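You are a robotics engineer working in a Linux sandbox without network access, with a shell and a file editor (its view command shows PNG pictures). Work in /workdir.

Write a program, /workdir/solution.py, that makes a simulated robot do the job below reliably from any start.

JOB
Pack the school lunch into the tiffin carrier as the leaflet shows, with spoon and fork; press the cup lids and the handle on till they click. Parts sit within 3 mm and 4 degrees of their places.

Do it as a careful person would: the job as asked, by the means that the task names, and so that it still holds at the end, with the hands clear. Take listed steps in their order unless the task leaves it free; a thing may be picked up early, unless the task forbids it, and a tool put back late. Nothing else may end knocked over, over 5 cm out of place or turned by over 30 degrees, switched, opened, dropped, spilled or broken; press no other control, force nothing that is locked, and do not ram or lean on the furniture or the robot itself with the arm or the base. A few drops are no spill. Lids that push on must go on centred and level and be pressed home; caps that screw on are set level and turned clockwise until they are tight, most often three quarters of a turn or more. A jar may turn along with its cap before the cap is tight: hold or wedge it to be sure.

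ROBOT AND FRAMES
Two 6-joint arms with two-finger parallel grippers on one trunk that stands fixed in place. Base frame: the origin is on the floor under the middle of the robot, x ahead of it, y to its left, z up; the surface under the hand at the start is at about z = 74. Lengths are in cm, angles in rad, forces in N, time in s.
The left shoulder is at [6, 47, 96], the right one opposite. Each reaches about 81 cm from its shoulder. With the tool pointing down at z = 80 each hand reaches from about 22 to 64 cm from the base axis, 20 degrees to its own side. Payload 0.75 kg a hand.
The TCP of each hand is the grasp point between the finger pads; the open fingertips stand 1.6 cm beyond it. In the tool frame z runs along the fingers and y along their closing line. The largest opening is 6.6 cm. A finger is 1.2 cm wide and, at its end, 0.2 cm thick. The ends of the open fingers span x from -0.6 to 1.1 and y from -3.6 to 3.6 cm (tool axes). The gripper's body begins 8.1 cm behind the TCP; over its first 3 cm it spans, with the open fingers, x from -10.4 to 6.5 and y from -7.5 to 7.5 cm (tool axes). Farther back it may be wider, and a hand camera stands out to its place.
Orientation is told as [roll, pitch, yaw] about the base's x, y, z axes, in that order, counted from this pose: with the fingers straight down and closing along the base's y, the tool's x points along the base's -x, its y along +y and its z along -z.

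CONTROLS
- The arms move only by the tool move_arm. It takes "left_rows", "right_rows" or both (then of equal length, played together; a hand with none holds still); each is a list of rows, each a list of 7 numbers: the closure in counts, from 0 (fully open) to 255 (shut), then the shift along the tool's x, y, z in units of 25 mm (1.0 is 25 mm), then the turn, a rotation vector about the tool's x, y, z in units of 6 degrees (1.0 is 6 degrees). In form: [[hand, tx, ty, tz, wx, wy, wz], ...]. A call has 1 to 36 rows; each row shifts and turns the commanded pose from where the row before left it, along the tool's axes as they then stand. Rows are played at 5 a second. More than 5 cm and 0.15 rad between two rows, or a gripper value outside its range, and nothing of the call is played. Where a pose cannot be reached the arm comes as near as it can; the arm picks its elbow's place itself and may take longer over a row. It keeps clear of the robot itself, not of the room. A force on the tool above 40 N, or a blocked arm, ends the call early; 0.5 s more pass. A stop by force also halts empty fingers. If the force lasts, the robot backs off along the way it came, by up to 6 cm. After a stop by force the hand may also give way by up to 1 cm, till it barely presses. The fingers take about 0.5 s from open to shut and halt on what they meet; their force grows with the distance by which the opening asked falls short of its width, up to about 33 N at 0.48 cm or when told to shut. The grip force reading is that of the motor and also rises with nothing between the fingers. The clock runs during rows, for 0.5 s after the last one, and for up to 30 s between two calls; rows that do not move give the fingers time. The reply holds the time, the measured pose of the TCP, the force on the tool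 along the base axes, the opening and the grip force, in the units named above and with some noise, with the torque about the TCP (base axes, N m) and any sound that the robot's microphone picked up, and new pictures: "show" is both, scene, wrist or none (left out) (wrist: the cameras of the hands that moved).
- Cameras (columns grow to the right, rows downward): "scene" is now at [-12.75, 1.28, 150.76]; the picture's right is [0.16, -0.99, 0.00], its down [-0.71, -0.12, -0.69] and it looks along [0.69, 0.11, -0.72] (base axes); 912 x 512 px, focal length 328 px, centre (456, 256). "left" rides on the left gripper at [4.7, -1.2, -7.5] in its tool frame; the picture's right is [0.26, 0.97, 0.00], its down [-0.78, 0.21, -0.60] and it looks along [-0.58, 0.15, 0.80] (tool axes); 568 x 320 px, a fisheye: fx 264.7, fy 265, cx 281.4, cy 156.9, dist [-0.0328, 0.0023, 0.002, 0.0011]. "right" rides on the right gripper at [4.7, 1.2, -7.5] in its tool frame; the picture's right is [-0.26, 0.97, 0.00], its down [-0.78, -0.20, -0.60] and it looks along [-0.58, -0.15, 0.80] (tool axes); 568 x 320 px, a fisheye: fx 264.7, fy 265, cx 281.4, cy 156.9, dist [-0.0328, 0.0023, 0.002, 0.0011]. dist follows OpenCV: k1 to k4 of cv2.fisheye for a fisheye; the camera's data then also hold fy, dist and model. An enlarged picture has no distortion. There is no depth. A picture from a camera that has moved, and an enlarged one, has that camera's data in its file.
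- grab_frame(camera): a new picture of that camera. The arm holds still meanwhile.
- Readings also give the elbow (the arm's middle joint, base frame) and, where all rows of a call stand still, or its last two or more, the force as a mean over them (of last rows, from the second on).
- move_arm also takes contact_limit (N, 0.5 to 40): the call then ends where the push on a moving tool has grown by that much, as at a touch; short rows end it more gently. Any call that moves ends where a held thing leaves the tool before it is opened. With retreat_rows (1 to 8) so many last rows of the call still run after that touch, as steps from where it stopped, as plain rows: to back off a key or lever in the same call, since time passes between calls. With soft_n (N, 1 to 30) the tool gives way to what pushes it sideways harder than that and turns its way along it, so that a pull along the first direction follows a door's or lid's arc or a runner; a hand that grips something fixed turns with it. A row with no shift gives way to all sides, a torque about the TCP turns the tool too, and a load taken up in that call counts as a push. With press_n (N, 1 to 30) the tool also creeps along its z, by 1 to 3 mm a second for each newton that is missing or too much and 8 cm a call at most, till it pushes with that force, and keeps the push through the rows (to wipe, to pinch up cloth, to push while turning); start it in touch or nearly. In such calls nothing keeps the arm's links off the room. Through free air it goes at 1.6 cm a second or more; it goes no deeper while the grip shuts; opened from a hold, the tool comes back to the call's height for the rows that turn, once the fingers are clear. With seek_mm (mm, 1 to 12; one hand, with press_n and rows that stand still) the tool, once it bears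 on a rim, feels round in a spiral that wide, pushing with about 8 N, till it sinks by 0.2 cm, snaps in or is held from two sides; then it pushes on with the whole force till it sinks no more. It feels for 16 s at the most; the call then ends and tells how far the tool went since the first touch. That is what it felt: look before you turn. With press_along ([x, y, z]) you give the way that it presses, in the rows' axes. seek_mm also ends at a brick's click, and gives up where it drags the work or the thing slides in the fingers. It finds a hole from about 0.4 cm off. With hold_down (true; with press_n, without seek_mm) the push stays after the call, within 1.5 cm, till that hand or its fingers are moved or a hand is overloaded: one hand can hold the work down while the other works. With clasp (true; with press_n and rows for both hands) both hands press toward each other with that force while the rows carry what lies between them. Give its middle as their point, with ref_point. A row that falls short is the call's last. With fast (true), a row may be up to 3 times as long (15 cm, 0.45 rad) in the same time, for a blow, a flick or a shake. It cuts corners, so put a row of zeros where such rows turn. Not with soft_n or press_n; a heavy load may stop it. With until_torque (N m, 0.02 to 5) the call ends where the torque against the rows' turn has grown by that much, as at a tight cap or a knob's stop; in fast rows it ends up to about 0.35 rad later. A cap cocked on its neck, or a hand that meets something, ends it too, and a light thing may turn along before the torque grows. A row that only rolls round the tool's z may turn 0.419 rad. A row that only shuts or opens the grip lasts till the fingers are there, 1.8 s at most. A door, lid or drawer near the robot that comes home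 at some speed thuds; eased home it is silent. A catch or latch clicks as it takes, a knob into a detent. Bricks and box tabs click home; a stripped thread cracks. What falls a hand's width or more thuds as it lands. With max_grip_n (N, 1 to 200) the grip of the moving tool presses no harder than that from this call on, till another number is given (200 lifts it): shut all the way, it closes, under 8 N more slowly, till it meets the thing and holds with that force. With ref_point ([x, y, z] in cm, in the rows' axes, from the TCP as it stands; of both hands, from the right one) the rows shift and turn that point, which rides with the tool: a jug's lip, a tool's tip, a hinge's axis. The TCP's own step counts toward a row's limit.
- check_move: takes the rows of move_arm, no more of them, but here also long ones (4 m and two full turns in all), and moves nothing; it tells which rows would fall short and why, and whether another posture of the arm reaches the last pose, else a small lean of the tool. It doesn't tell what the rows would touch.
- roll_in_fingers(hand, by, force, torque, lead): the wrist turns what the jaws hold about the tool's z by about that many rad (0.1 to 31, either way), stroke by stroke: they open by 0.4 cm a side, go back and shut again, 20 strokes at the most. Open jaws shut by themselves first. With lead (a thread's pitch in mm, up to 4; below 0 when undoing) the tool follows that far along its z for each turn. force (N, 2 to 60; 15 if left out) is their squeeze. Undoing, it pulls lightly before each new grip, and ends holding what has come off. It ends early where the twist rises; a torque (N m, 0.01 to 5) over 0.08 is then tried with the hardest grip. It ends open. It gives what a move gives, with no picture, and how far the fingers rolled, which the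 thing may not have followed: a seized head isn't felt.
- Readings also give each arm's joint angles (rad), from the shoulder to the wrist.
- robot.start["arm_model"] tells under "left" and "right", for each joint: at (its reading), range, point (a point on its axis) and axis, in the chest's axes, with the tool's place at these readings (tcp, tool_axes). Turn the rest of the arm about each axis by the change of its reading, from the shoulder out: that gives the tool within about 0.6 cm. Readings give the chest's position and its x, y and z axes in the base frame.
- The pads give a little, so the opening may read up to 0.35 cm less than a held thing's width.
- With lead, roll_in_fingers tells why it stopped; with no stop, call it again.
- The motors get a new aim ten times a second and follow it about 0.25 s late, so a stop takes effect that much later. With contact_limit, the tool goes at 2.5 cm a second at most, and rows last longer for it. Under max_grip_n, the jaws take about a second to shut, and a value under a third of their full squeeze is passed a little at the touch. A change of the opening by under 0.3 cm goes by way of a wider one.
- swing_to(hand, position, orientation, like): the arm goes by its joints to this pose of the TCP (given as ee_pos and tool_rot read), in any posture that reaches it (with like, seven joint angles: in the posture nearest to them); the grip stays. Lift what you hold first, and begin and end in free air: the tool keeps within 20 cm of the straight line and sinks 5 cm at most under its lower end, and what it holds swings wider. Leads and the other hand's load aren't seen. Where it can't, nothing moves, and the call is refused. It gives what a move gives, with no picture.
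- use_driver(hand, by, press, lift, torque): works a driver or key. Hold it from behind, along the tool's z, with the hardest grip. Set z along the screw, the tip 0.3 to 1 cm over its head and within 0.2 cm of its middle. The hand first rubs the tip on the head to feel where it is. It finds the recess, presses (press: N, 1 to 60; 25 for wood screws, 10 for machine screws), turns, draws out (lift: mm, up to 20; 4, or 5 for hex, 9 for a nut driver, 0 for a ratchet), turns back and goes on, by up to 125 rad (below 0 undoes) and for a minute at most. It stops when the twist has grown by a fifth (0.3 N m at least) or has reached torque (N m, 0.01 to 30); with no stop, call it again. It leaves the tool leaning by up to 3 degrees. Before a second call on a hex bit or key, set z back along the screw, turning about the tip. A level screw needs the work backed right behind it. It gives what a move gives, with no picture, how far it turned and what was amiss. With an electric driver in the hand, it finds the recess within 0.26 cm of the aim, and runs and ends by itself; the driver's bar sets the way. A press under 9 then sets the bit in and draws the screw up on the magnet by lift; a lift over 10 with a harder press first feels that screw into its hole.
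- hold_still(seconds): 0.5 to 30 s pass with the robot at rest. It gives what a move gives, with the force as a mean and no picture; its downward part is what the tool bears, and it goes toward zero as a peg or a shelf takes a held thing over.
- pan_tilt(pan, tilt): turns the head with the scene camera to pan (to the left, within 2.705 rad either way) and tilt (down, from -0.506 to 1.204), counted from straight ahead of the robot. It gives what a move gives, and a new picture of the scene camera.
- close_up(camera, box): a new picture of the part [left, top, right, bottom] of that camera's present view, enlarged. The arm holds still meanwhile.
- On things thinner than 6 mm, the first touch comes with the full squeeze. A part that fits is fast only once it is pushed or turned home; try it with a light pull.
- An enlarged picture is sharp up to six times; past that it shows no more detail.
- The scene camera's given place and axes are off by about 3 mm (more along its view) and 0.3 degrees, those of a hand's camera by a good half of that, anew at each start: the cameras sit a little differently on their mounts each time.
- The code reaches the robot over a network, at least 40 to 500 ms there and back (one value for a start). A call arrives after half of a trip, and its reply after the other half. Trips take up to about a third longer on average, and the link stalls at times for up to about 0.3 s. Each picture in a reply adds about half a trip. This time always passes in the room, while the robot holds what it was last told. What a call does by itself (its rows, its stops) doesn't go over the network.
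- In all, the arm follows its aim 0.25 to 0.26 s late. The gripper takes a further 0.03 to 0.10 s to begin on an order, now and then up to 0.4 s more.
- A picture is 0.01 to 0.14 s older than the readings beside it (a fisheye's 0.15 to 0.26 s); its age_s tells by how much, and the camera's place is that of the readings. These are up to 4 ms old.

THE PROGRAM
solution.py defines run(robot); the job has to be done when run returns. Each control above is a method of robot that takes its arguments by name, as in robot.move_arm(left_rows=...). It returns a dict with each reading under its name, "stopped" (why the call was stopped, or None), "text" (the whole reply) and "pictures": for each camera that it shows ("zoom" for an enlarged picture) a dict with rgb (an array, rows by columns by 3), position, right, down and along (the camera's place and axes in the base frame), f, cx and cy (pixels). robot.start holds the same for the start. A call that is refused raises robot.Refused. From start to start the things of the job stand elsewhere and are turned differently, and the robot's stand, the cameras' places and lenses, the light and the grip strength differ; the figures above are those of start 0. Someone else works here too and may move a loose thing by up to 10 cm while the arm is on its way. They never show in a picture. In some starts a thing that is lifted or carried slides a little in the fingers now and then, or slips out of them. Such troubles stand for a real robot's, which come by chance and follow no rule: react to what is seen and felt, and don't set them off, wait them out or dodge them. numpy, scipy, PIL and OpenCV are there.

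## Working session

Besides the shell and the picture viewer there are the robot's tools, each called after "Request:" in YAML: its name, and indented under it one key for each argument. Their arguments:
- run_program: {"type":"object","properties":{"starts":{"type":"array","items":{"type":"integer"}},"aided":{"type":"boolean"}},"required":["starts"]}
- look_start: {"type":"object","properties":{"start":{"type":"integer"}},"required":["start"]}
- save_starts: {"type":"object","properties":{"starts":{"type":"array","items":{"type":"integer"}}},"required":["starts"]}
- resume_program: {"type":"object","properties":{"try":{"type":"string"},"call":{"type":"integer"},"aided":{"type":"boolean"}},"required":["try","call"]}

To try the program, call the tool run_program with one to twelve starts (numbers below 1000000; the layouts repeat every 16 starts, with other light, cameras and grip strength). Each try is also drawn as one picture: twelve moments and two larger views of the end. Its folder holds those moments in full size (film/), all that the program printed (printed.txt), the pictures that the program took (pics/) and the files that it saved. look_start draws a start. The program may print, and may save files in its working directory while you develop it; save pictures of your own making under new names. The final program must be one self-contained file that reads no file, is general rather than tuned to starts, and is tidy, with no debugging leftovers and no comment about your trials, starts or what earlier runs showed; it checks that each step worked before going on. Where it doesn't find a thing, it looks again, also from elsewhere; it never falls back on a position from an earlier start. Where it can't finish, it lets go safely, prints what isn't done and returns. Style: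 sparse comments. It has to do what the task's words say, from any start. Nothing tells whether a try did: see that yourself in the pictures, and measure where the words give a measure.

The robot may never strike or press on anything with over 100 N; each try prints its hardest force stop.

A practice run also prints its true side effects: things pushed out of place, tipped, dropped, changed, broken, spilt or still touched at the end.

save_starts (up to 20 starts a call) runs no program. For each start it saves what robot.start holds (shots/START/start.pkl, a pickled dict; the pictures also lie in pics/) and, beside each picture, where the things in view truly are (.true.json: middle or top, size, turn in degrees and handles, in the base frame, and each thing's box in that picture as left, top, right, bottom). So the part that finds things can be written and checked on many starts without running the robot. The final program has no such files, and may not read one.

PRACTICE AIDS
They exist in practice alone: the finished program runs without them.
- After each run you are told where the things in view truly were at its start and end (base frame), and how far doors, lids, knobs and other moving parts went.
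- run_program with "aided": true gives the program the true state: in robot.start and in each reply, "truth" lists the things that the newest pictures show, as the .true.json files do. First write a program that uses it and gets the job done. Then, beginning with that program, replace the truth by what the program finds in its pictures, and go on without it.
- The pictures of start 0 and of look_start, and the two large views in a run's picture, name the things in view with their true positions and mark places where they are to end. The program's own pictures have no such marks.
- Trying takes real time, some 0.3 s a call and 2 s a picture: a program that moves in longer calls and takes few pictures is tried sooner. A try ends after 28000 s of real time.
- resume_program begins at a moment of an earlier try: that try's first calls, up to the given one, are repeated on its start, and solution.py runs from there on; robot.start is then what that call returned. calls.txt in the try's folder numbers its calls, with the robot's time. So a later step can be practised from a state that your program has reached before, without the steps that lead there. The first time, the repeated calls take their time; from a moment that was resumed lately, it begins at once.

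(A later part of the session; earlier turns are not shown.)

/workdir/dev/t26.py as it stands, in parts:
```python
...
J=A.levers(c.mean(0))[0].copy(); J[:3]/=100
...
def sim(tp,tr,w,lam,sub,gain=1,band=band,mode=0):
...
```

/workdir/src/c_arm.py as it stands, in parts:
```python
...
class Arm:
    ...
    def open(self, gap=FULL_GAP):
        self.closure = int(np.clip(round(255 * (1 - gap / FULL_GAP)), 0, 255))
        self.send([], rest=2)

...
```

```bash
cd /workdir/dev; cat > t27.py <<'E'
exec(open('t26.py').read().split("if __name__")[0])
E=sim(1e-7,1e-6,1,1e-4,1)[0]*1e3; np.set_printoptions(precision=1)
print(np.round(np.corrcoef(E.T),1)); print('cart',(E@J.T).std(0))
dc=np.diff(c,axis=0)*1e3; dq=np.diff(q,axis=0)*1e3; lag=((c+s-q)*1e3)[1:]
print('zero steps'); print(dq[8::10].T)
for j in (3,4): 
    print('autocorr',[round(np.corrcoef(lag[k:,j],lag[:-k,j])[0,1],2) for k in (1,2,3)])
    X=np.c_[dc,np.r_[dc[:1]*0,dc[:-1]],dq[:,:3],np.ones(len(dc))]; b=np.linalg.lstsq(X,lag[:,j],rcond=None)[0]; print(np.round(b*10),np.std(lag[:,j]),np.std(lag[:,j]-X@b))
for i in range(20,44): print(dc[i],dq[i],lag[i])
E
python3 t27.py rows
```

```text
[[ 1.   0.1 -0.  -0.4  0.1  0.4]
 [ 0.1  1.  -0.2 -0.1  0.2  0. ]
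 [-0.  -0.2  1.   0.  -0.6 -0.1]
 [-0.4 -0.1  0.   1.  -0.1 -0.3]
 [ 0.1  0.2 -0.6 -0.1  1.   0.1]
 [ 0.4  0.  -0.1 -0.3  0.1  1. ]]
cart [0.6 0.6 0.9 2.  3.  2.5]
zero steps
[[ 0.4 -0.2  0.  -0.2 -0.1 -0.3  0.1 -0.2 -0. ]
 [ 1.  -0.2 -0.4 -0.2 -0.9  0.1 -0.4 -0.3  0.2]
 [-1.1  0.7 -0.4 -0.1  1.1 -0.5  1.3 -0.1 -0.7]
 [-0.9 -0.  -0.  -0.   0.1  0.   0.  -0.  -0. ]
 [ 2.  -0.5  0.8  0.3 -2.4  0.4 -1.   0.5  0.5]
 [ 0.8 -0.2  0.  -0.2 -0.2 -0.3  0.1 -0.2 -0. ]]
autocorr [np.float64(0.41), np.float64(0.15), np.float64(-0.04)]
[-1. -0.  0.  2.  0.  0. -0.  0. -0.  1.  0.  1.  1.  1. -0. -5.] 2.445974806692082 1.7854993822955303
autocorr [np.float64(0.36), np.float64(0.16), np.float64(0.27)]
[-0.  1. -2.  0.  2. -0. -0.  0. -0. -0.  1. -0.  0. -2.  5. -4.] 3.39012390424602 2.590479412739041
[ -4.  -4. -12.  -4.  -4.   0.] [  0.4   0.4 -11.1  -5.    4.1   2. ] [-8.4  6.7 -0.3 -1.3 -8.1 -9.1]
[ 0.  0. -3.  0.  2. -4.] [ -4.3  -0.9   1.    0.6  -8.7 -12.1] [-4.2  7.6 -4.3 -1.9  2.7 -0.9]
[ 0. -2. -6. -8.  8.  0.] [ -0.4   2.6  -7.2 -11.4  12.    0.3] [-3.8  3.  -3.1  1.5 -1.3 -1.2]
[  0.  -16.   -1.5   1.    8.    0. ] [-1.1 -0.9 -0.9  1.4 10.3 -0.9] [ -2.7 -12.1  -3.7   1.2  -3.7  -0.4]
[-1. -2.  0. 14. -4. -1.] [-0.2  0.2 -1.4 11.9 -4.8  0.3] [ -3.5 -14.3  -2.2   3.2  -2.9  -1.7]
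[ -2. -16. -21.  14.   0.  -8.] [ -0.6 -14.4 -15.   16.5  -3.6  -7.7] [ -4.9 -15.8  -8.    0.5   1.1  -1.9]
[ 1.  -8.  -1.5  0.  -1.   2. ] [-0.5 -9.6 -3.3  1.2 -1.1  0.7] [ -3.5 -14.3  -6.2  -0.7   1.3  -0.6]
[ 1.   0.  -1.5  0.  -1.  -2. ] [ 0.4 -0.6 -1.  -1.4 -0.2  0.9] [ -2.9 -13.7  -6.6   0.7   0.5  -3.5]
[0. 0. 0. 0. 0. 0.] [ 0.  -0.4 -0.4 -0.   0.8  0. ] [ -2.9 -13.3  -6.2   0.7  -0.3  -3.5]
[ 2.  0. -3.  0. -2. -8.] [-0.8 -0.7 -3.5  0.8 -2.6 -6.4] [ -0.1 -12.5  -5.6  -0.1   0.3  -5.1]
[14.  0. -3.  1.  0. -2.] [ 5.5  0.2 -6.   2.9  4.3 -4.3] [  8.5 -12.7  -2.6  -2.   -4.   -2.8]
[ 1.  0.  0.  0.  8. -4.] [ 3.7 -1.   0.1 -0.3 -1.1 -3.3] [  5.7 -11.6  -2.7  -1.7   5.2  -3.5]
[  0. -16. -12.   2.   0.  -8.] [  0.2 -10.  -10.5   2.9   5.   -9.8] [  5.6 -17.6  -4.1  -2.7   0.4  -1.7]
[-1. -2. -3.  2. -1.  0.] [ 0.2 -2.7 -3.   1.  -0.6 -0.2] [  4.3 -16.9  -4.1  -1.7  -0.   -1.5]
[ -4. -16. -12.  -4.   0.  -1.] [ -0.2 -16.5  -9.1  -2.5  -1.   -4.5] [  0.5 -16.5  -6.8  -3.2   1.2   2. ]
[ 0. -8. 21.  0. -1. -8.] [ -0.2 -10.2   8.8   0.5  -3.8  -3.6] [  0.7 -14.4   5.4  -3.6   4.   -2.4]
[ -2.  -28.    1.5   0.  -14.    0. ] [ -0.2 -27.5   0.9  -1.   -8.8  -0. ] [ -1.1 -15.1   6.2  -2.7  -0.9  -2.4]
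[-14.   0.  21.  -1. -14.  -4.] [-11.4   0.1  15.2  -3.2  -9.   -0.9] [ -3.7 -15.3  12.   -0.5  -6.   -5.5]
[0. 0. 0. 0. 0. 0.] [-0.2 -0.2 -0.1 -0.   0.3 -0.2] [ -3.5 -15.1  12.1  -0.5  -6.2  -5.3]
[  8.  28.   0. -14.  -8.  14.] [  0.3   4.1   3.9  -7.7 -13.   -0.5] [ 4.2  8.8  8.2 -6.7 -1.2  9.2]
[ 1.  8.  0.  0. 14.  1.] [-0.2  9.8  1.3 -4.3 11.5  1.6] [ 5.3  7.   6.7 -2.4  1.1  8.6]
[ 0. 16. -6.  0.  0.  0.] [-0.1 15.8  0.3 -0.2 -0.5 -0. ] [ 5.4  7.3  0.4 -2.2  1.4  8.6]
[14. 16.  0.  0. -2. -4.] [15.7 18.9  0.9 -3.5  2.   3.1] [ 3.7  4.5 -0.6  1.4 -2.8  1.5]
[  0.   0. -12.   0.  -4.   0.] [ -0.1  -0.3 -10.8  -0.7  -5.1  -0.2] [ 3.8  4.8 -1.8  2.1 -1.6  1.7]
```

```bash
cd /workdir && ls -la . src dev runs && wc -l src/*.py
```

```text
.:
total 124
drwxr-xr-x  8 agent agent  4096 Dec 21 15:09 .
drwxr-xr-x 22 root  root   4096 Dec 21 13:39 ..
-rw-r--r--  1 agent agent   332 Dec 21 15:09 build.py
drwxr-xr-x  2 agent agent  4096 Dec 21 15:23 dev
-rw-r--r--  1 agent agent   646 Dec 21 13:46 mont.py
drwxr-xr-x  2 agent agent  4096 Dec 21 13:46 pics
drwxr-xr-x 21 agent agent  4096 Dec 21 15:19 runs
drwxr-xr-x 18 agent agent  4096 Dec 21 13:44 shots
-rw-r--r--  1 agent agent 78687 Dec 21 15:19 solution.py
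drwxr-xr-x  2 agent agent  4096 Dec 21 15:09 src
drwxr-xr-x  3 agent agent  4096 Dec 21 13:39 start0

dev:
total 7020
drwxr-xr-x 2 agent agent    4096 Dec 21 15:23 .
drwxr-xr-x 8 agent agent    4096 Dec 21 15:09 ..
-rw-r--r-- 1 agent agent   41608 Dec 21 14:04 cal2.pkl
-rw-r--r-- 1 agent agent   41576 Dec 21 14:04 cal6.pkl
-rw-r--r-- 1 agent agent   90823 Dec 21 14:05 calb2.pkl
-rw-r--r-- 1 agent agent   72662 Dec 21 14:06 calb6.pkl
-rw-r--r-- 1 agent agent    3428 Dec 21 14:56 calc6.pkl
-rw-r--r-- 1 agent agent      98 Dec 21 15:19 cfg.json
-rw-r--r-- 1 agent agent     959 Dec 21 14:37 exp1.py
-rw-r--r-- 1 agent agent    5823 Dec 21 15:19 harness.py
-rw-r--r-- 1 agent agent    2617 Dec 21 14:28 hull.py
-rw-r--r-- 1 agent agent    1178 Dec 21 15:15 jl.py
-rw-r--r-- 1 agent agent 3888643 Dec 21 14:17 leaf.png
-rw-r--r-- 1 agent agent 2855813 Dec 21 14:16 leafmos.png
-rw-r--r-- 1 agent agent    2152 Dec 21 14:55 lib.py
-rw-r--r-- 1 agent agent    2216 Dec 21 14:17 meas.py
-rw-r--r-- 1 agent agent    4396 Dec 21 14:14 probe_base.py
-rw-r--r-- 1 agent agent     566 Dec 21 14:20 rec.py
-rw-r--r-- 1 agent agent     810 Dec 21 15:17 s1.py
-rw-r--r-- 1 agent agent     927 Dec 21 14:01 t1.py
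-rw-r--r-- 1 agent agent     981 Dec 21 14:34 t10.py
-rw-r--r-- 1 agent agent    2492 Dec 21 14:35 t11.py
-rw-r--r-- 1 agent agent     390 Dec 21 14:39 t12.py
-rw-r--r-- 1 agent agent    1938 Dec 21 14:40 t13.py
-rw-r--r-- 1 agent agent    1075 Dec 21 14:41 t14.py
-rw-r--r-- 1 agent agent     559 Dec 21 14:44 t15.py
-rw-r--r-- 1 agent agent     839 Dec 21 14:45 t16.py
-rw-r--r-- 1 agent agent     913 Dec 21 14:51 t17.py
-rw-r--r-- 1 agent agent     811 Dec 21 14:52 t18.py
-rw-r--r-- 1 agent agent    1716 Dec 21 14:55 t19.py
-rw-r--r-- 1 agent agent     686 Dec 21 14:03 t2.py
-rw-r--r-- 1 agent agent     608 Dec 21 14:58 t20.py
-rw-r--r-- 1 agent agent    2235 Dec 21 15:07 t21.py
-rw-r--r-- 1 agent agent     949 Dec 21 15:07 t22.py
-rw-r--r-- 1 agent agent     387 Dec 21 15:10 t23.py
-rw-r--r-- 1 agent agent     611 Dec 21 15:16 t24.py
-rw-r--r-- 1 agent agent     891 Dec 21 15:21 t25.py
-rw-r--r-- 1 agent agent    1623 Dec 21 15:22 t26.py
-rw-r--r-- 1 agent agent     626 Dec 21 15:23 t27.py
-rw-r--r-- 1 agent agent    3590 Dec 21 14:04 t3.py
-rw-r--r-- 1 agent agent    2547 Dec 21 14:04 t4.py
-rw-r--r-- 1 agent agent    1232 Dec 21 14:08 t5.py
-rw-r--r-- 1 agent agent     737 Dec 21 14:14 t6.py
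-rw-r--r-- 1 agent agent     811 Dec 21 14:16 t7.py
-rw-r--r-- 1 agent agent    1277 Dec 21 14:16 t8.py
-rw-r--r-- 1 agent agent     482 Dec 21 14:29 t9.py
-rw-r--r-- 1 agent agent     978 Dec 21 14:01 util.py
-rw-r--r-- 1 agent agent    3159 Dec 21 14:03 vis0.py

runs:
total 84
drwxr-xr-x 21 agent agent 4096 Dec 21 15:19 .
drwxr-xr-x  8 agent agent 4096 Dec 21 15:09 ..
drwxr-xr-x  4 agent agent 4096 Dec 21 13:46 002_start2
drwxr-xr-x  4 agent agent 4096 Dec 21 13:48 003_start0
drwxr-xr-x  4 agent agent 4096 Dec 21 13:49 003_start1
drwxr-xr-x  4 agent agent 4096 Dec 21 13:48 003_start3
drwxr-xr-x  4 agent agent 4096 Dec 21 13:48 003_start4
drwxr-xr-x  4 agent agent 4096 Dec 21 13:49 003_start5
drwxr-xr-x  4 agent agent 4096 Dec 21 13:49 003_start6
drwxr-xr-x  4 agent agent 4096 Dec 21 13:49 003_start7
drwxr-xr-x  4 agent agent 4096 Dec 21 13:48 003_start8
drwxr-xr-x  4 agent agent 4096 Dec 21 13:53 004_start2
drwxr-xr-x  4 agent agent 4096 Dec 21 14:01 005_start2
drwxr-xr-x  4 agent agent 4096 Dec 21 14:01 005_start6
drwxr-xr-x  4 agent agent 4096 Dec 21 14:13 006_start2
drwxr-xr-x  4 agent agent 4096 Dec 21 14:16 007_start2
drwxr-xr-x  4 agent agent 4096 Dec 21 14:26 008_start2
drwxr-xr-x  4 agent agent 4096 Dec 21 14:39 009_start2
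drwxr-xr-x  4 agent agent 4096 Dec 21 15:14 010_start3
drwxr-xr-x  4 agent agent 4096 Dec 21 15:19 011_start3
drwxr-xr-x  4 agent agent 4096 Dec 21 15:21 012_start3

src:
total 92
drwxr-xr-x 2 agent agent  4096 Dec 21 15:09 .
drwxr-xr-x 8 agent agent  4096 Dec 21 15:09 ..
-rw-r--r-- 1 agent agent  2185 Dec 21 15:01 a_geom.py
-rw-r--r-- 1 agent agent  9701 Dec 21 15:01 b_shapes.py
-rw-r--r-- 1 agent agent 11707 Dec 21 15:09 c_arm.py
-rw-r--r-- 1 agent agent 14367 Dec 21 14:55 d_vision.py
-rw-r--r-- 1 agent agent  7666 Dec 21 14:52 e_find.py
-rw-r--r-- 1 agent agent  5635 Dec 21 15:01 f_world.py
-rw-r--r-- 1 agent agent 11065 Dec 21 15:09 g_plan.py
-rw-r--r-- 1 agent agent 10538 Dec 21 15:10 h_job.py
Joints stick-slip (~0.7mm scatter); no injected noise. Fine-correct with the wrist joints only.
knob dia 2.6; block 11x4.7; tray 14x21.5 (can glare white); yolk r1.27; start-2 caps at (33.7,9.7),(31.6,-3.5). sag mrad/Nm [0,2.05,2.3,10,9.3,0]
   99 src/a_geom.py
  244 src/b_shapes.py
  256 src/c_arm.py
  270 src/d_vision.py
  137 src/e_find.py
  121 src/f_world.py
  235 src/g_plan.py
  212 src/h_job.py
 1574 total
```

```bash
cd /workdir && cat src/a_geom.py src/b_shapes.py
```

```text
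"""Packs the tiffin carrier as its leaflet shows. Lengths are in cm, angles in rad; poses are 4 x 4 matrices."""
import functools
import itertools
from typing import NamedTuple

import cv2
import numpy as np
from scipy.ndimage import binary_erosion
from scipy.optimize import least_squares
from scipy.spatial import ConvexHull, cKDTree
from scipy.spatial.transform import Rotation

TABLE = 74.0
DOWN = np.diag([-1.0, 1.0, -1.0, 1.0])
UP = np.array([0.0, 0.0, 1.0])


class Trouble(Exception):
    """A step that did not work and may be tried again."""


class Stopped(Trouble):
    """A move that the robot ended early."""


class GiveUp(Exception):
    """A step that cannot be done."""


def shift(x=0.0, y=0.0, z=0.0):
    T = np.eye(4)
    T[:3, 3] = x, y, z
    return T


def turn(axis, angle):
    T = np.eye(4)
    i, j = (axis + 1) % 3, (axis + 2) % 3
    T[i, i] = T[j, j] = np.cos(angle)
    T[j, i] = np.sin(angle)
    T[i, j] = -T[j, i]
    return T


def twist(x):
    """The pose for a shift and a rotation vector."""
    T = shift(*x[:3])
    T[:3, :3] = cv2.Rodrigues(np.array(x[3:6], float))[0]
    return T


def untwist(T):
    return np.r_[T[:3, 3], Rotation.from_matrix(T[:3, :3]).as_rotvec()]


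def inv(T):
    out = np.eye(4)
    out[:3, :3] = T[:3, :3].T
    out[:3, 3] = -T[:3, :3].T @ T[:3, 3]
    return out


def apply(T, points):
    return np.asarray(points, float) @ T[:3, :3].T + T[:3, 3]


def flat(x, y, z=TABLE, yaw=0.0):
    return shift(x, y, z) @ turn(2, yaw)


def yaw_of(T):
    return np.arctan2(T[1, 0], T[0, 0])


def lean_of(T):
    return np.arccos(np.clip(T[2, 2], -1, 1))


def level(T):
    return flat(*T[:3, 3], yaw_of(T))


def wrap(angle, period=2 * np.pi):
    return (angle + period / 2) % period - period / 2


def unit(v):
    return v / (np.linalg.norm(v, axis=-1, keepdims=True) + 1e-12)


def apart(A, B):
    return np.linalg.norm(A[:2, 3] - B[:2, 3])


def between(A, B, step=1.0, angle=0.08):
    """Poses on the straight way from A (left out) to B."""
    x = untwist(inv(A) @ B)
    n = int(max(np.linalg.norm(x[:3]) / step, np.linalg.norm(x[3:]) / angle)) + 1
    return [A @ twist(x * i / n) for i in range(1, n + 1)]


# ---------------------------------------------------------------- shapes

TIP = 1.6
FULL_GAP = 6.6
POST = 6.25
POCKET = 7.6
# How a thing's inside differs from its outside in Lab colour; zeros stand for any difference.
ANY, DARK, RED = (0, 0, 0), (-1, 0, 0), (0, 1, 0)
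TEAL, BROWN, YELLOW = (0, -1.2, -0.6), (-0.2, 1.4, 0.2), (0, 0, 1)


def box(x0, x1, y0, y1, z0, z1):
    return np.array(list(itertools.product((x0, x1), (y0, y1), (z0, z1))), float)


def ring(r, z, n=16, wide=None):
    a = (np.arange(n) + 0.5) * 2 * np.pi / n
    return np.column_stack([r * np.cos(a), (wide or r) * np.sin(a), np.full(n, float(z))])


def segment(a, b, step):
    n = max(2, int(np.linalg.norm(np.subtract(b, a)) / step))
    return np.linspace(a, b, 2 * n + 1)[1::2]


class Solid:
    """Convex pieces, each given by its corners."""

    def __init__(self, pieces):
        faces = [np.unique(ConvexHull(piece).equations.round(4), axis=0) for piece in pieces]
        most = max(map(len, faces))
        self.planes = np.array([np.resize(f, (most, 4)) for f in faces], np.float32)
        self.corners = np.vstack(pieces)

    def heights(self, points):
        return self.planes[..., :3] @ np.asarray(points, np.float32).T + self.planes[..., 3:]

    def distance(self, points):
        return self.heights(points).max(1).min(0)

    def hides(self, points, eye, grown):
        a, b = self.heights([eye]) - grown, self.heights(points) - grown
        cross = a / np.where(np.abs(a - b) < 1e-6, 1e-6, a - b)
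        enter = np.where(a > 0, np.where(b < 0, cross, 2), 0).max(1)
        leave = np.where((a <= 0) & (b > 0), cross, 1).min(1)
        return (enter < leave).any(0)


class Shape:
    """A part: convex pieces, dots on its surface, and the edges and round skins that show in pictures."""

    def __init__(self, radius, height, turns, width=0.0):
        self.radius, self.height, self.turns, self.width = radius, height, turns, width
        self.pieces = []
        self.dots = np.zeros((0, 3))
        self.edges = np.zeros((0, 12))
        self.skins = np.zeros((0, 9))

    def fill(self, corners, dots):
        self.pieces.append(corners)
        self.dots = np.vstack([self.dots, dots])

    def edge(self, points, along, out, tone):
        self.edges = np.vstack([self.edges, np.hstack(np.broadcast_arrays(points, unit(along), out, tone))])

    def skin(self, points, normals, tone):
        self.skins = np.vstack([self.skins, np.hstack(np.broadcast_arrays(points, unit(normals), tone))])

    def circle(self, r, z, tone=ANY, wide=None):
        points = ring(r, z, int(24 + 10 * r), wide)
        self.edge(points, np.roll(points, -1, 0) - np.roll(points, 1, 0), points * [1, 1, 0], tone)

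    def line(self, *corners, step=0.4):
        for a, b in zip(corners, corners[1:]):
            self.edge(segment(a, b, step), np.subtract(b, a), UP, ANY)

    def oblong(self, x0, x1, y0, y1, z, step=0.25):
        self.line((x0, y0, z), (x1, y0, z), (x1, y1, z), (x0, y1, z), (x0, y0, z), step=step)

    def block(self, *bounds, marked=(), step=0.5):
        corners = box(*bounds)
        pairs = [(a, b) for a, b in itertools.combinations(corners, 2) if (a != b).sum() == 1]
        self.fill(corners, np.vstack([corners] + [segment(a, b, 0.6) for a, b in pairs]))
        for a, b in pairs:
            if np.argmax(a != b) in marked:
                self.line(a, b, step=step)

    def drum(self, r, z0, z1, tone=None, at=np.eye(4)):
        levels = np.linspace(z0, z1, int((z1 - z0) / 1.2) + 2)
        dots = [ring(r, z, int(8 + r * (18 if z == z1 else 7))) for z in levels] + [ring(r / 2, z1, 12)]
        self.fill(apply(at, np.vstack([ring(r, z0), ring(r, z1)])), apply(at, np.vstack(dots)))
        if tone:
            points = np.vstack([ring(r, z, 90) for z in segment(z0 + 0.15, z1 - 0.15, 0.35)])
            self.skin(apply(at, points), points * [1, 1, 0] @ at[:3, :3].T, tone)

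    def ball(self, size, z, tone):
        def sphere(n):
            height, angle = np.linspace(-1, 1, 2 * n + 1)[1::2], np.arange(n) * 2.39996
            across = np.sqrt(1 - height ** 2)
            return np.column_stack([across * np.cos(angle), across * np.sin(angle), height])
        self.fill(sphere(20) * size + UP * z, sphere(90) * size + UP * z)
        self.skin(sphere(1500) * size + UP * z, sphere(1500) / size, tone)

    def wall(self, r, z0, z1):
        self.drum(r, z0, z1)
        self.pieces.pop()
        self.dots = self.dots[:-12]
        rim = ring(r, 0)
        for pair in zip(rim, np.roll(rim, 1, 0)):
            self.pieces.append(np.array([p * k + UP * z for p in pair for k in (0.972, 1) for z in (z0, z1)]))

    def finish(self):
        self.solid = Solid(self.pieces)
        self.corners = self.solid.corners[ConvexHull(self.solid.corners).vertices]
        self.hull = Solid([self.corners])
        return self


def tin_shape(turns, floor):
    tin = Shape(5.85, 5.6, turns, 0.15)
    tin.wall(5.85, 0.5, 5.6)
    tin.drum(5.6, 0, floor)
    tin.circle(5.85, 5.6)
    tin.circle(5.7, 5.6)
    tin.circle(5.85, 0.5)
    return tin


def cup_shape():
    cup = Shape(2.2, 3.1, 0, 4.4)
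    cup.wall(2.2, 0, 3.1)
    cup.drum(2.1, 0, 2.6)
    cup.circle(2.2, 3.1)
    cup.circle(2.08, 3.1)
    return cup


def cutlery_shape(width):
    piece = Shape(1.4, 13.0, 2, width)
    piece.block(-0.125, 0.125, -0.55, 0.55, 0, 8.8, marked=(2,), step=0.3)
    return piece


def make_shapes():
    frame = Shape(8.2, 19.7, 2)
    frame.wall(5.85, 0, 0.9)
    frame.circle(5.85, 0.9)
    frame.circle(5.55, 0.9)
    for side in (-1, 1):
        u, p = side * POST, side * POCKET
        frame.block(u - 0.15, u + 0.15, -0.9, 0.9, 0, 18.2, marked=(2,), step=0.8)
        frame.block(u - 0.15, u + 0.15, -0.475, 0.475, 18.2, 19.7, marked=(2,), step=0.25)
        frame.block(p - 0.55, p + 0.55, -0.95, 0.95, 8.3, 13.5, marked=(2,), step=0.6)
        frame.oblong(p - 0.55, p + 0.55, -0.95, 0.95, 13.5)
        frame.oblong(p - 0.25, p + 0.25, -0.69, 0.69, 13.5)

    divided = tin_shape(4, 0.2)
    divided.block(-5.6, 5.6, -0.06, 0.06, 0.2, 2.6)
    divided.block(-0.06, 0.06, -5.6, 5.6, 0.2, 2.6)
    for side in (-0.06, 0.06):
        divided.line((-5.5, side, 2.6), (5.5, side, 2.6))
        divided.line((side, -5.5, 2.6), (side, 5.5, 2.6))

    lid = Shape(5.85, 2.8, 0, 2.6)
    lid.drum(5.85, 0, 0.8)
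    lid.drum(3.0, 0.8, 1.3)
    lid.drum(1.3, 1.3, 2.8)
    lid.circle(5.85, 0.7)
    lid.circle(1.28, 2.8)

    egg = Shape(2.55, 1.9, 2, 5.1)
    egg.fill(np.vstack([ring(2.55, 1.9, 12, 2.05), ring(1.3, 0.2, 12, 1.05)]),
             np.vstack([ring(2.55, 1.9, 50, 2.05), ring(2.1, 0.9, 20, 1.7), ring(1.2, 1.9, 8)]))
    egg.circle(2.55, 1.9, wide=2.05)
    egg.circle(1.27, 1.92, YELLOW)

    fritter = Shape(1.75, 2.9, 0, 3.5)
    fritter.ball(np.array([1.75, 1.75, 1.45]), 1.45, BROWN)

    cap = Shape(2.5, 1.3, 0, 5.0)
    cap.drum(2.5, 0, 1.3, TEAL)
    cap.circle(2.5, 0, TEAL)
    cap.circle(2.48, 1.25, TEAL)

    handle = Shape(7.0, 4.8, 2, 1.6)
    handle.block(-6.9, 6.9, -1.3, 1.3, 0, 0.4)
    handle.oblong(-6.9, 6.9, -1.3, 1.3, 0.4, step=0.35)
    handle.drum(0.8, -3.3, 3.3, DARK, shift(z=4.0) @ turn(1, np.pi / 2))
    for side in (-1, 1):
        handle.oblong(side * POST - 0.275, side * POST + 0.275, -0.64, 0.64, 0.4, step=0.15)
        handle.block(side * 4.4 - 0.25, side * 4.4 + 0.25, -0.25, 0.25, 0.4, 4.1)

    spoon = cutlery_shape(2.8)
    spoon.ball(np.array([0.25, 1.4, 2.1]), 10.9, ANY)

    fork = cutlery_shape(2.2)
    fork.block(-0.125, 0.125, -1.1, 1.1, 9.6, 13.0, marked=(2,), step=0.3)

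    stand = Shape(6.0, 3.6, 2)
    stand.block(-2.35, 2.35, -5.5, 5.5, 0, 3.6, marked=(0, 1))

    tray = Shape(12.0, 0.9, 2)
    for side in (-1, 1):
        tray.block(-9.8, 9.8, side * 6.7 - 0.25, side * 6.7 + 0.25, 0, 0.8)
        tray.block(side * 10.5 - 0.25, side * 10.5 + 0.25, -6.0, 6.0, 0, 0.8)
        tray.line((-8.5, side * 6.97, 0.7), (8.5, side * 6.97, 0.7))
        tray.line((side * 10.8, -4.8, 0.7), (side * 10.8, 4.8, 0.7))

    shapes = {"frame": frame, "noodle tin": tin_shape(0, 3.1), "plain tin": tin_shape(0, 0.2), "divided tin": divided,
              "lid": lid, "egg": egg, "fritter": fritter, "stew cup": cup_shape(), "sauce cup": cup_shape(), "cup lid": cap,
              "handle": handle, "spoon": spoon, "fork": fork, "stand": stand, "tray": tray}
    return {kind: shape.finish() for kind, shape in shapes.items()}


SHAPES = make_shapes()


@functools.lru_cache(None)
def hand_solid(sign, gap, pieces=8):
    """The two fingers, then the gripper's body, cameras and wrist, in the tool frame."""
    finger = np.vstack([box(-0.35, 0.9, 0, 0.2, TIP, TIP), box(-2.5, 2.55, 0.35, 2.7, -3.7, -3.7),
                        box(-3.0, 3.0, 0.45, 2.8, -5.1, -5.1), box(-2.2, 2.2, 0.45, 2.8, -7.4, -7.4)]) + [0, gap / 2, 0]
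    depth_camera = np.vstack([box(-11.2, -7.0, -2.4, 2.4, -9.4, -9.4), box(-11.3, -5.8, -2.4, 2.4, -11.5, -11.5),
                              box(-10.5, -5.8, -2.4, 2.4, -13.4, -13.4)])
    return Solid([finger, finger * [1, -1, 1], box(-2.2, 2.2, -7.5, 7.5, -10.0, -7.3), box(-3.7, 3.1, -4.0, 4.0, -10.2, -8.0),
                  box(3.0, 6.5, sign * 1.2 - 1, sign * 1.2 + 1, -9.3, -7.0), depth_camera,
                  box(-7.0, 2.0, -2.3, 2.3, -13.6, -10.0), box(-3.0, 3.0, -2.8, 2.8, -22.0, -13.6)][:pieces])


LIMB = Solid([box(-3, 3, -3, 3, -31, 2)])
LIMB_DOTS = np.vstack([ring(4, z, 8) for z in range(-30, 3, 3)])


class Thing:
    def __init__(self, kind, pose):
        self.kind, self.pose = kind, pose
        self.shape = SHAPES[kind]
        self.packed = False
        self.score = 1.0

    def dots(self):
        return apply(self.pose, self.shape.dots)
```

```bash
cd /workdir && cat src/c_arm.py
```

```text
# ---------------------------------------------------------------- arms

DEAD_BAND = np.array([5.0, 10.5, 8.0, 2.0, 2.0, 4.5]) * 1e-3
GIVE = np.array([6.0, 2.05, 2.3, 10.0, 9.3, 10.0]) * 1e-5
STICK = np.array([1.3, 2.0, 3.0, 1.0, 1.0, 1.5]) * 1e-3


class Link:
    """The robot, with its newest readings and the sounds heard."""

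    def __init__(self, robot):
        self.robot = robot
        self.now = robot.start
        self.heard = ""

    def call(self, name, **arguments):
        try:
            reply = getattr(self.robot, name)(**arguments)
        except self.robot.Refused as why:
            raise Trouble(f"{name} was refused: {why}")
        if "left_ee_pos" in reply:
            self.now = reply
        self.heard += " ".join(line for line in reply["text"].lower().splitlines() if "sound" in line or "click" in line)
        return reply


class Arm:
    # The likely size of an arm's errors: joint zeros, base shift and tilt, camera shift and turn.
    spread = np.r_[0.04, 0.02, 0.02, 0.07, 0.07, 0.07, 1.2, 1.2, 0.6, 0.004, 0.004, 1e-5, [0.17] * 3, [0.003] * 3]

    def __init__(self, link, side):
        self.link, self.side = link, side
        self.sign = 1 if side == "right" else -1
        model = link.now["arm_model"][side]
        points = np.array(model["point"])
        self.shoulder = points[1] + link.now["chest position"]
        self.upper = np.linalg.norm(points[3] - points[1])
        self.fore = np.linalg.norm(points[5] - points[3])
        self.hand = np.linalg.norm(model["tcp"] - points[5])
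        reach = points[3] - points[1]
        self.crook = np.arccos(reach[2] / self.upper) - model["at"][1]
        self.limits = np.delete(model["range"], 2, 0)
        self.mount = inv(self.read_pose()) @ camera_pose(link.now["pictures"][side])
        self.errors = np.zeros(len(self.spread))
        self.nudge = np.eye(4)
        self.gain = None
        self.aim = self.read_pose()
        self.aim_known = False
        self.slack = np.zeros(6)
        self.bias = np.zeros(6)
        self.goal = self.read_joints()
        self.closure = 0
        self.load = None
        self.grip = None
        self.push = 0.0
        self.push_point = (0, 0, TIP)

    def reading(self, name):
        return self.link.now[f"{self.side}_{name}"]

    @property
    def gap(self):
        return self.reading("finger_gap")

    def read_pose(self):
        T = shift(*self.reading("ee_pos"))
        T[:3, :3] = Rotation.from_euler("xyz", self.reading("tool_rot")).as_matrix()
        return T @ DOWN

    def read_joints(self):
        q = np.delete(self.reading("joint angles"), 2)
        fine = self.solve(self.read_pose())
        return fine if fine is not None and np.abs(fine - q).max() < 0.02 else q

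    def chain(self, q):
        """Elbow, wrist and tool frames for these joint angles."""
        s = self.sign
        elbow = shift(*self.shoulder) @ turn(2, s * q[0]) @ turn(1, q[1] + self.crook) @ shift(z=self.upper)
        wrist = elbow @ turn(1, q[2] - self.crook) @ shift(z=self.fore) @ turn(2, s * q[3])
        return elbow, wrist, wrist @ turn(1, q[4]) @ turn(2, s * q[5]) @ shift(z=self.hand)

    def solve(self, T):
        w = T[:3, 3] - T[:3, 2] * self.hand - self.shoulder
        cos = (w @ w - self.upper ** 2 - self.fore ** 2) / (2 * self.upper * self.fore)
        if abs(cos) >= 1:
            return None
        bend, waist = np.arccos(cos), np.arctan2(w[1], w[0])
        rise = np.arctan2(np.hypot(w[0], w[1]), w[2]) - np.arctan2(self.fore * np.sin(bend), self.upper + self.fore * cos)
        M = (turn(2, waist) @ turn(1, rise + bend)).T @ T
        return np.array([self.sign * waist, rise - self.crook, bend + self.crook, self.sign * np.arctan2(M[1, 2], M[0, 2]),
                         np.arccos(np.clip(M[2, 2], -1, 1)), self.sign * np.arctan2(M[2, 1], -M[2, 0])])

    def base(self, errors):
        return self.nudge @ shift(*self.shoulder) @ twist(errors[6:12]) @ shift(*-self.shoulder)

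    def pose(self, q=None, errors=None):
        """Where the tool truly is."""
        q = self.read_joints() if q is None else q
        errors = self.errors if errors is None else errors
        return self.base(errors) @ self.chain(q + errors[:6])[2]

    def eye(self, errors=None):
        return self.mount @ twist((self.errors if errors is None else errors)[12:])

    def camera(self, q, errors):
        return self.pose(q, errors) @ self.eye(errors)

    def solid(self, gap=None, pieces=8):
        return hand_solid(self.sign, round(self.gap if gap is None else gap, 1), pieces)

    def body(self):
        """The solids that make up the arm, and their poses."""
        q = self.read_joints()
        elbow, wrist, _ = (self.base(self.errors) @ T for T in self.chain(q + self.errors[:6]))
        return [(LIMB, elbow), (LIMB, wrist), (self.solid(), self.pose(q))]

    def joints(self, T, bend=0.3):
        """Joint readings that put the tool truly at T; None if that is out of easy reach."""
        q = self.solve(inv(self.base(self.errors)) @ T)
        if q is None:
            return None
        q = q - self.errors[:6]
        inside = (q > self.limits[:, 0] + 0.08).all() and (q < self.limits[:, 1] - 0.08).all()
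        return q if inside and q[2] - self.crook > bend and 0.2 < q[4] < 2.05 and abs(q[3]) < 1.9 else None

    def levers(self, q, point=(0, 0, 0)):
        """How each joint moves and turns a point of the tool (6 x 6), and the arm's frames."""
        elbow, wrist, tool = frames = self.chain(q)
        pitch = wrist[:3, 1]
        axes = np.array([UP * self.sign, elbow[:3, 1], elbow[:3, 1], wrist[:3, 2] * self.sign, pitch, tool[:3, 2] * self.sign])
        arms = apply(tool, point) - [self.shoulder, self.shoulder, elbow[:3, 3], *[wrist[:3, 3]] * 3]
        return np.vstack([np.cross(axes, arms).T, axes.T]), frames

    def sag(self, q):
        """How far the joints give way under the arm's weight, its load and the push that it is to give."""
        moves, (elbow, wrist, _) = self.levers(q, (-0.7, 0, -10))
        upper, fore = np.hypot(*(elbow[:2, 3] - self.shoulder[:2])), np.hypot(*(wrist[:2, 3] - elbow[:2, 3]))
        torque = -9.8 * moves[2] + [0, 12.7 * upper * np.sign(q[1] + self.crook) + 4.8 * fore, 4.8 * fore, 0, 0, 0]
        if self.push:
            torque += self.push * self.levers(q, self.push_point)[0][2]
        return GIVE * torque

    def rows(self, poses, closure):
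        rows = []
        for T in poses:
            x = untwist(inv(self.aim) @ T)
            rows.append([closure, *map(float, x[:3] / 2.5), *map(float, x[3:] / np.radians(6))])
            self.aim = T
        return rows

    def send(self, poses, rest=1, **options):
        rows = self.rows(poses, self.closure) + [[self.closure] + [0.0] * 6] * rest
        for i in range(0, len(rows), 36):
            reply = self.link.call("move_arm", **{f"{self.side}_rows": rows[i:i + 36]}, **options)
            if reply["stopped"]:
                self.forget_aim()
                raise Stopped(f"the {self.side} arm was stopped: {reply['stopped']}")

    def forget_aim(self):
        self.goal = self.read_joints()
        self.slack[:] = 0
        self.bias[:] = 0
        self.aim = self.chain(self.goal - self.sag(self.goal))[2]
        self.aim_known = False

    def command(self, q):
        """The pose to ask for so that the joints come to rest at q, in spite of sag and friction."""
        self.slack = np.clip(self.slack + (q - self.goal) / 0.001, -1, 1)
        self.bias *= np.exp(-np.abs(q - self.goal) / 0.1)
        self.goal = q
        return self.chain(q - self.sag(q) + self.bias + self.slack * DEAD_BAND)[2]

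    def follow(self, path, speed=3.0, rest=1, **options):
        """Plays a path of joint angles, at about `speed` cm a row, with an easy start and end."""
        path = np.array([self.goal, *path])
        tools = [self.chain(q)[2] for q in path]
        steps = np.array([untwist(inv(A) @ B) for A, B in zip(tools, tools[1:])])
        cost = np.max([np.linalg.norm(steps[:, :3], axis=1) / speed,
                       np.linalg.norm(steps[:, 3:], axis=1) / np.minimum(0.11, 0.05 * speed),
                       np.abs(np.diff(path, axis=0)).max(1) / 0.15], axis=0)
        along = np.r_[0, np.cumsum(cost + 1e-6)]
        n = int(along[-1] + (1.5 if along[-1] > 1 else 0)) + 1
        pace = np.minimum(np.minimum(np.arange(n), np.arange(n)[::-1]) * 0.45 + 0.4, 1)
        marks = np.cumsum(pace) / pace.sum() * along[-1]
        knots = np.column_stack([np.interp(marks, along, column) for column in path.T])
        self.send([self.command(q) for q in knots], rest, **options)

    def line(self, T, start=None):
        start = self.pose(self.goal) if start is None else start
        path = [self.joints(P, 0.15) for P in between(start, T)]
        if any(q is None for q in path) or np.abs(np.diff([self.joints(start, 0.1), *path], axis=0)).max() > 0.6:
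            raise Trouble("a straight move is out of reach")
        return path

    def move(self, T, speed=1.5, rest=1, **options):
        self.follow(self.line(T), speed, rest, **options)

    def miss(self, T, point=(0, 0, 0)):
        now = self.pose()
        return np.r_[apply(T, point) - apply(now, point), untwist(T @ inv(now))[3:]]

    def settle(self, T, point=(0, 0, 0), close=0.05, height=0.15, lean=0.015, yaw=0.012, tries=7):
        """Corrects by the readings till the tool's `point` is where T has it; joints that stick are moved only at need."""
        room = np.array([close, close, height, lean, lean, yaw])
        for attempt in range(tries + 1):
            miss = self.miss(T, point) / room
            if max(np.hypot(*miss[:2]), *np.abs(miss[2:])) < 1:
                return True
            if attempt == tries:
                return False
            q = self.read_joints()
            moves = self.levers(q + self.errors[:6], point)[0] / room[:, None]
            choices = []
            for used in itertools.product((False, True), repeat=6):
                part = moves * used
                step = np.linalg.solve(part.T @ part + np.eye(6), part.T @ miss)
                cost = np.sum((miss - part @ step) ** 2) + np.sum((part * STICK) ** 2)
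                choices.append((cost + (0 if any(used) else 1e9), used, step))
            _, used, step = min(choices, key=lambda choice: choice[0])
            way = np.where(used, np.sign(step), self.slack)
            self.bias += np.clip(self.goal - q, -0.015, 0.015) * np.where(way == self.slack, 1, 0.5)
            self.bias -= np.where(way == self.slack, 0, self.bias * 0.3)
            self.slack, self.goal = way, q + step
            self.send([self.command(self.goal)])

    def anchor(self):
        """In free air: gives the arm a known aim again."""
        if not self.aim_known:
            self.swing(self.goal)

    def swing(self, q):
        self.goal = q
        self.slack[:] = 0
        self.bias[:] = 0
        self.aim = self.chain(q - self.sag(q))[2]
        rpy = Rotation.from_matrix((self.aim @ DOWN)[:3, :3]).as_euler("xyz")
        self.link.call("swing_to", hand=self.side, position=self.aim[:3, 3].tolist(), orientation=rpy.tolist(),
                       like=np.insert(q, 2, 0).tolist())
        self.aim_known = True

    def open(self, gap=FULL_GAP):
        self.closure = int(np.clip(round(255 * (1 - gap / FULL_GAP)), 0, 255))
        self.send([], rest=2)

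    def shut(self, force):
        self.closure = 255
        self.send([], rest=4, max_grip_n=force)


def camera_pose(picture):
    u, _, v = np.linalg.svd(np.column_stack([picture[k] for k in ("right", "down", "along")]))
    T = shift(*picture["position"])
    T[:3, :3] = u @ v
    return T
```

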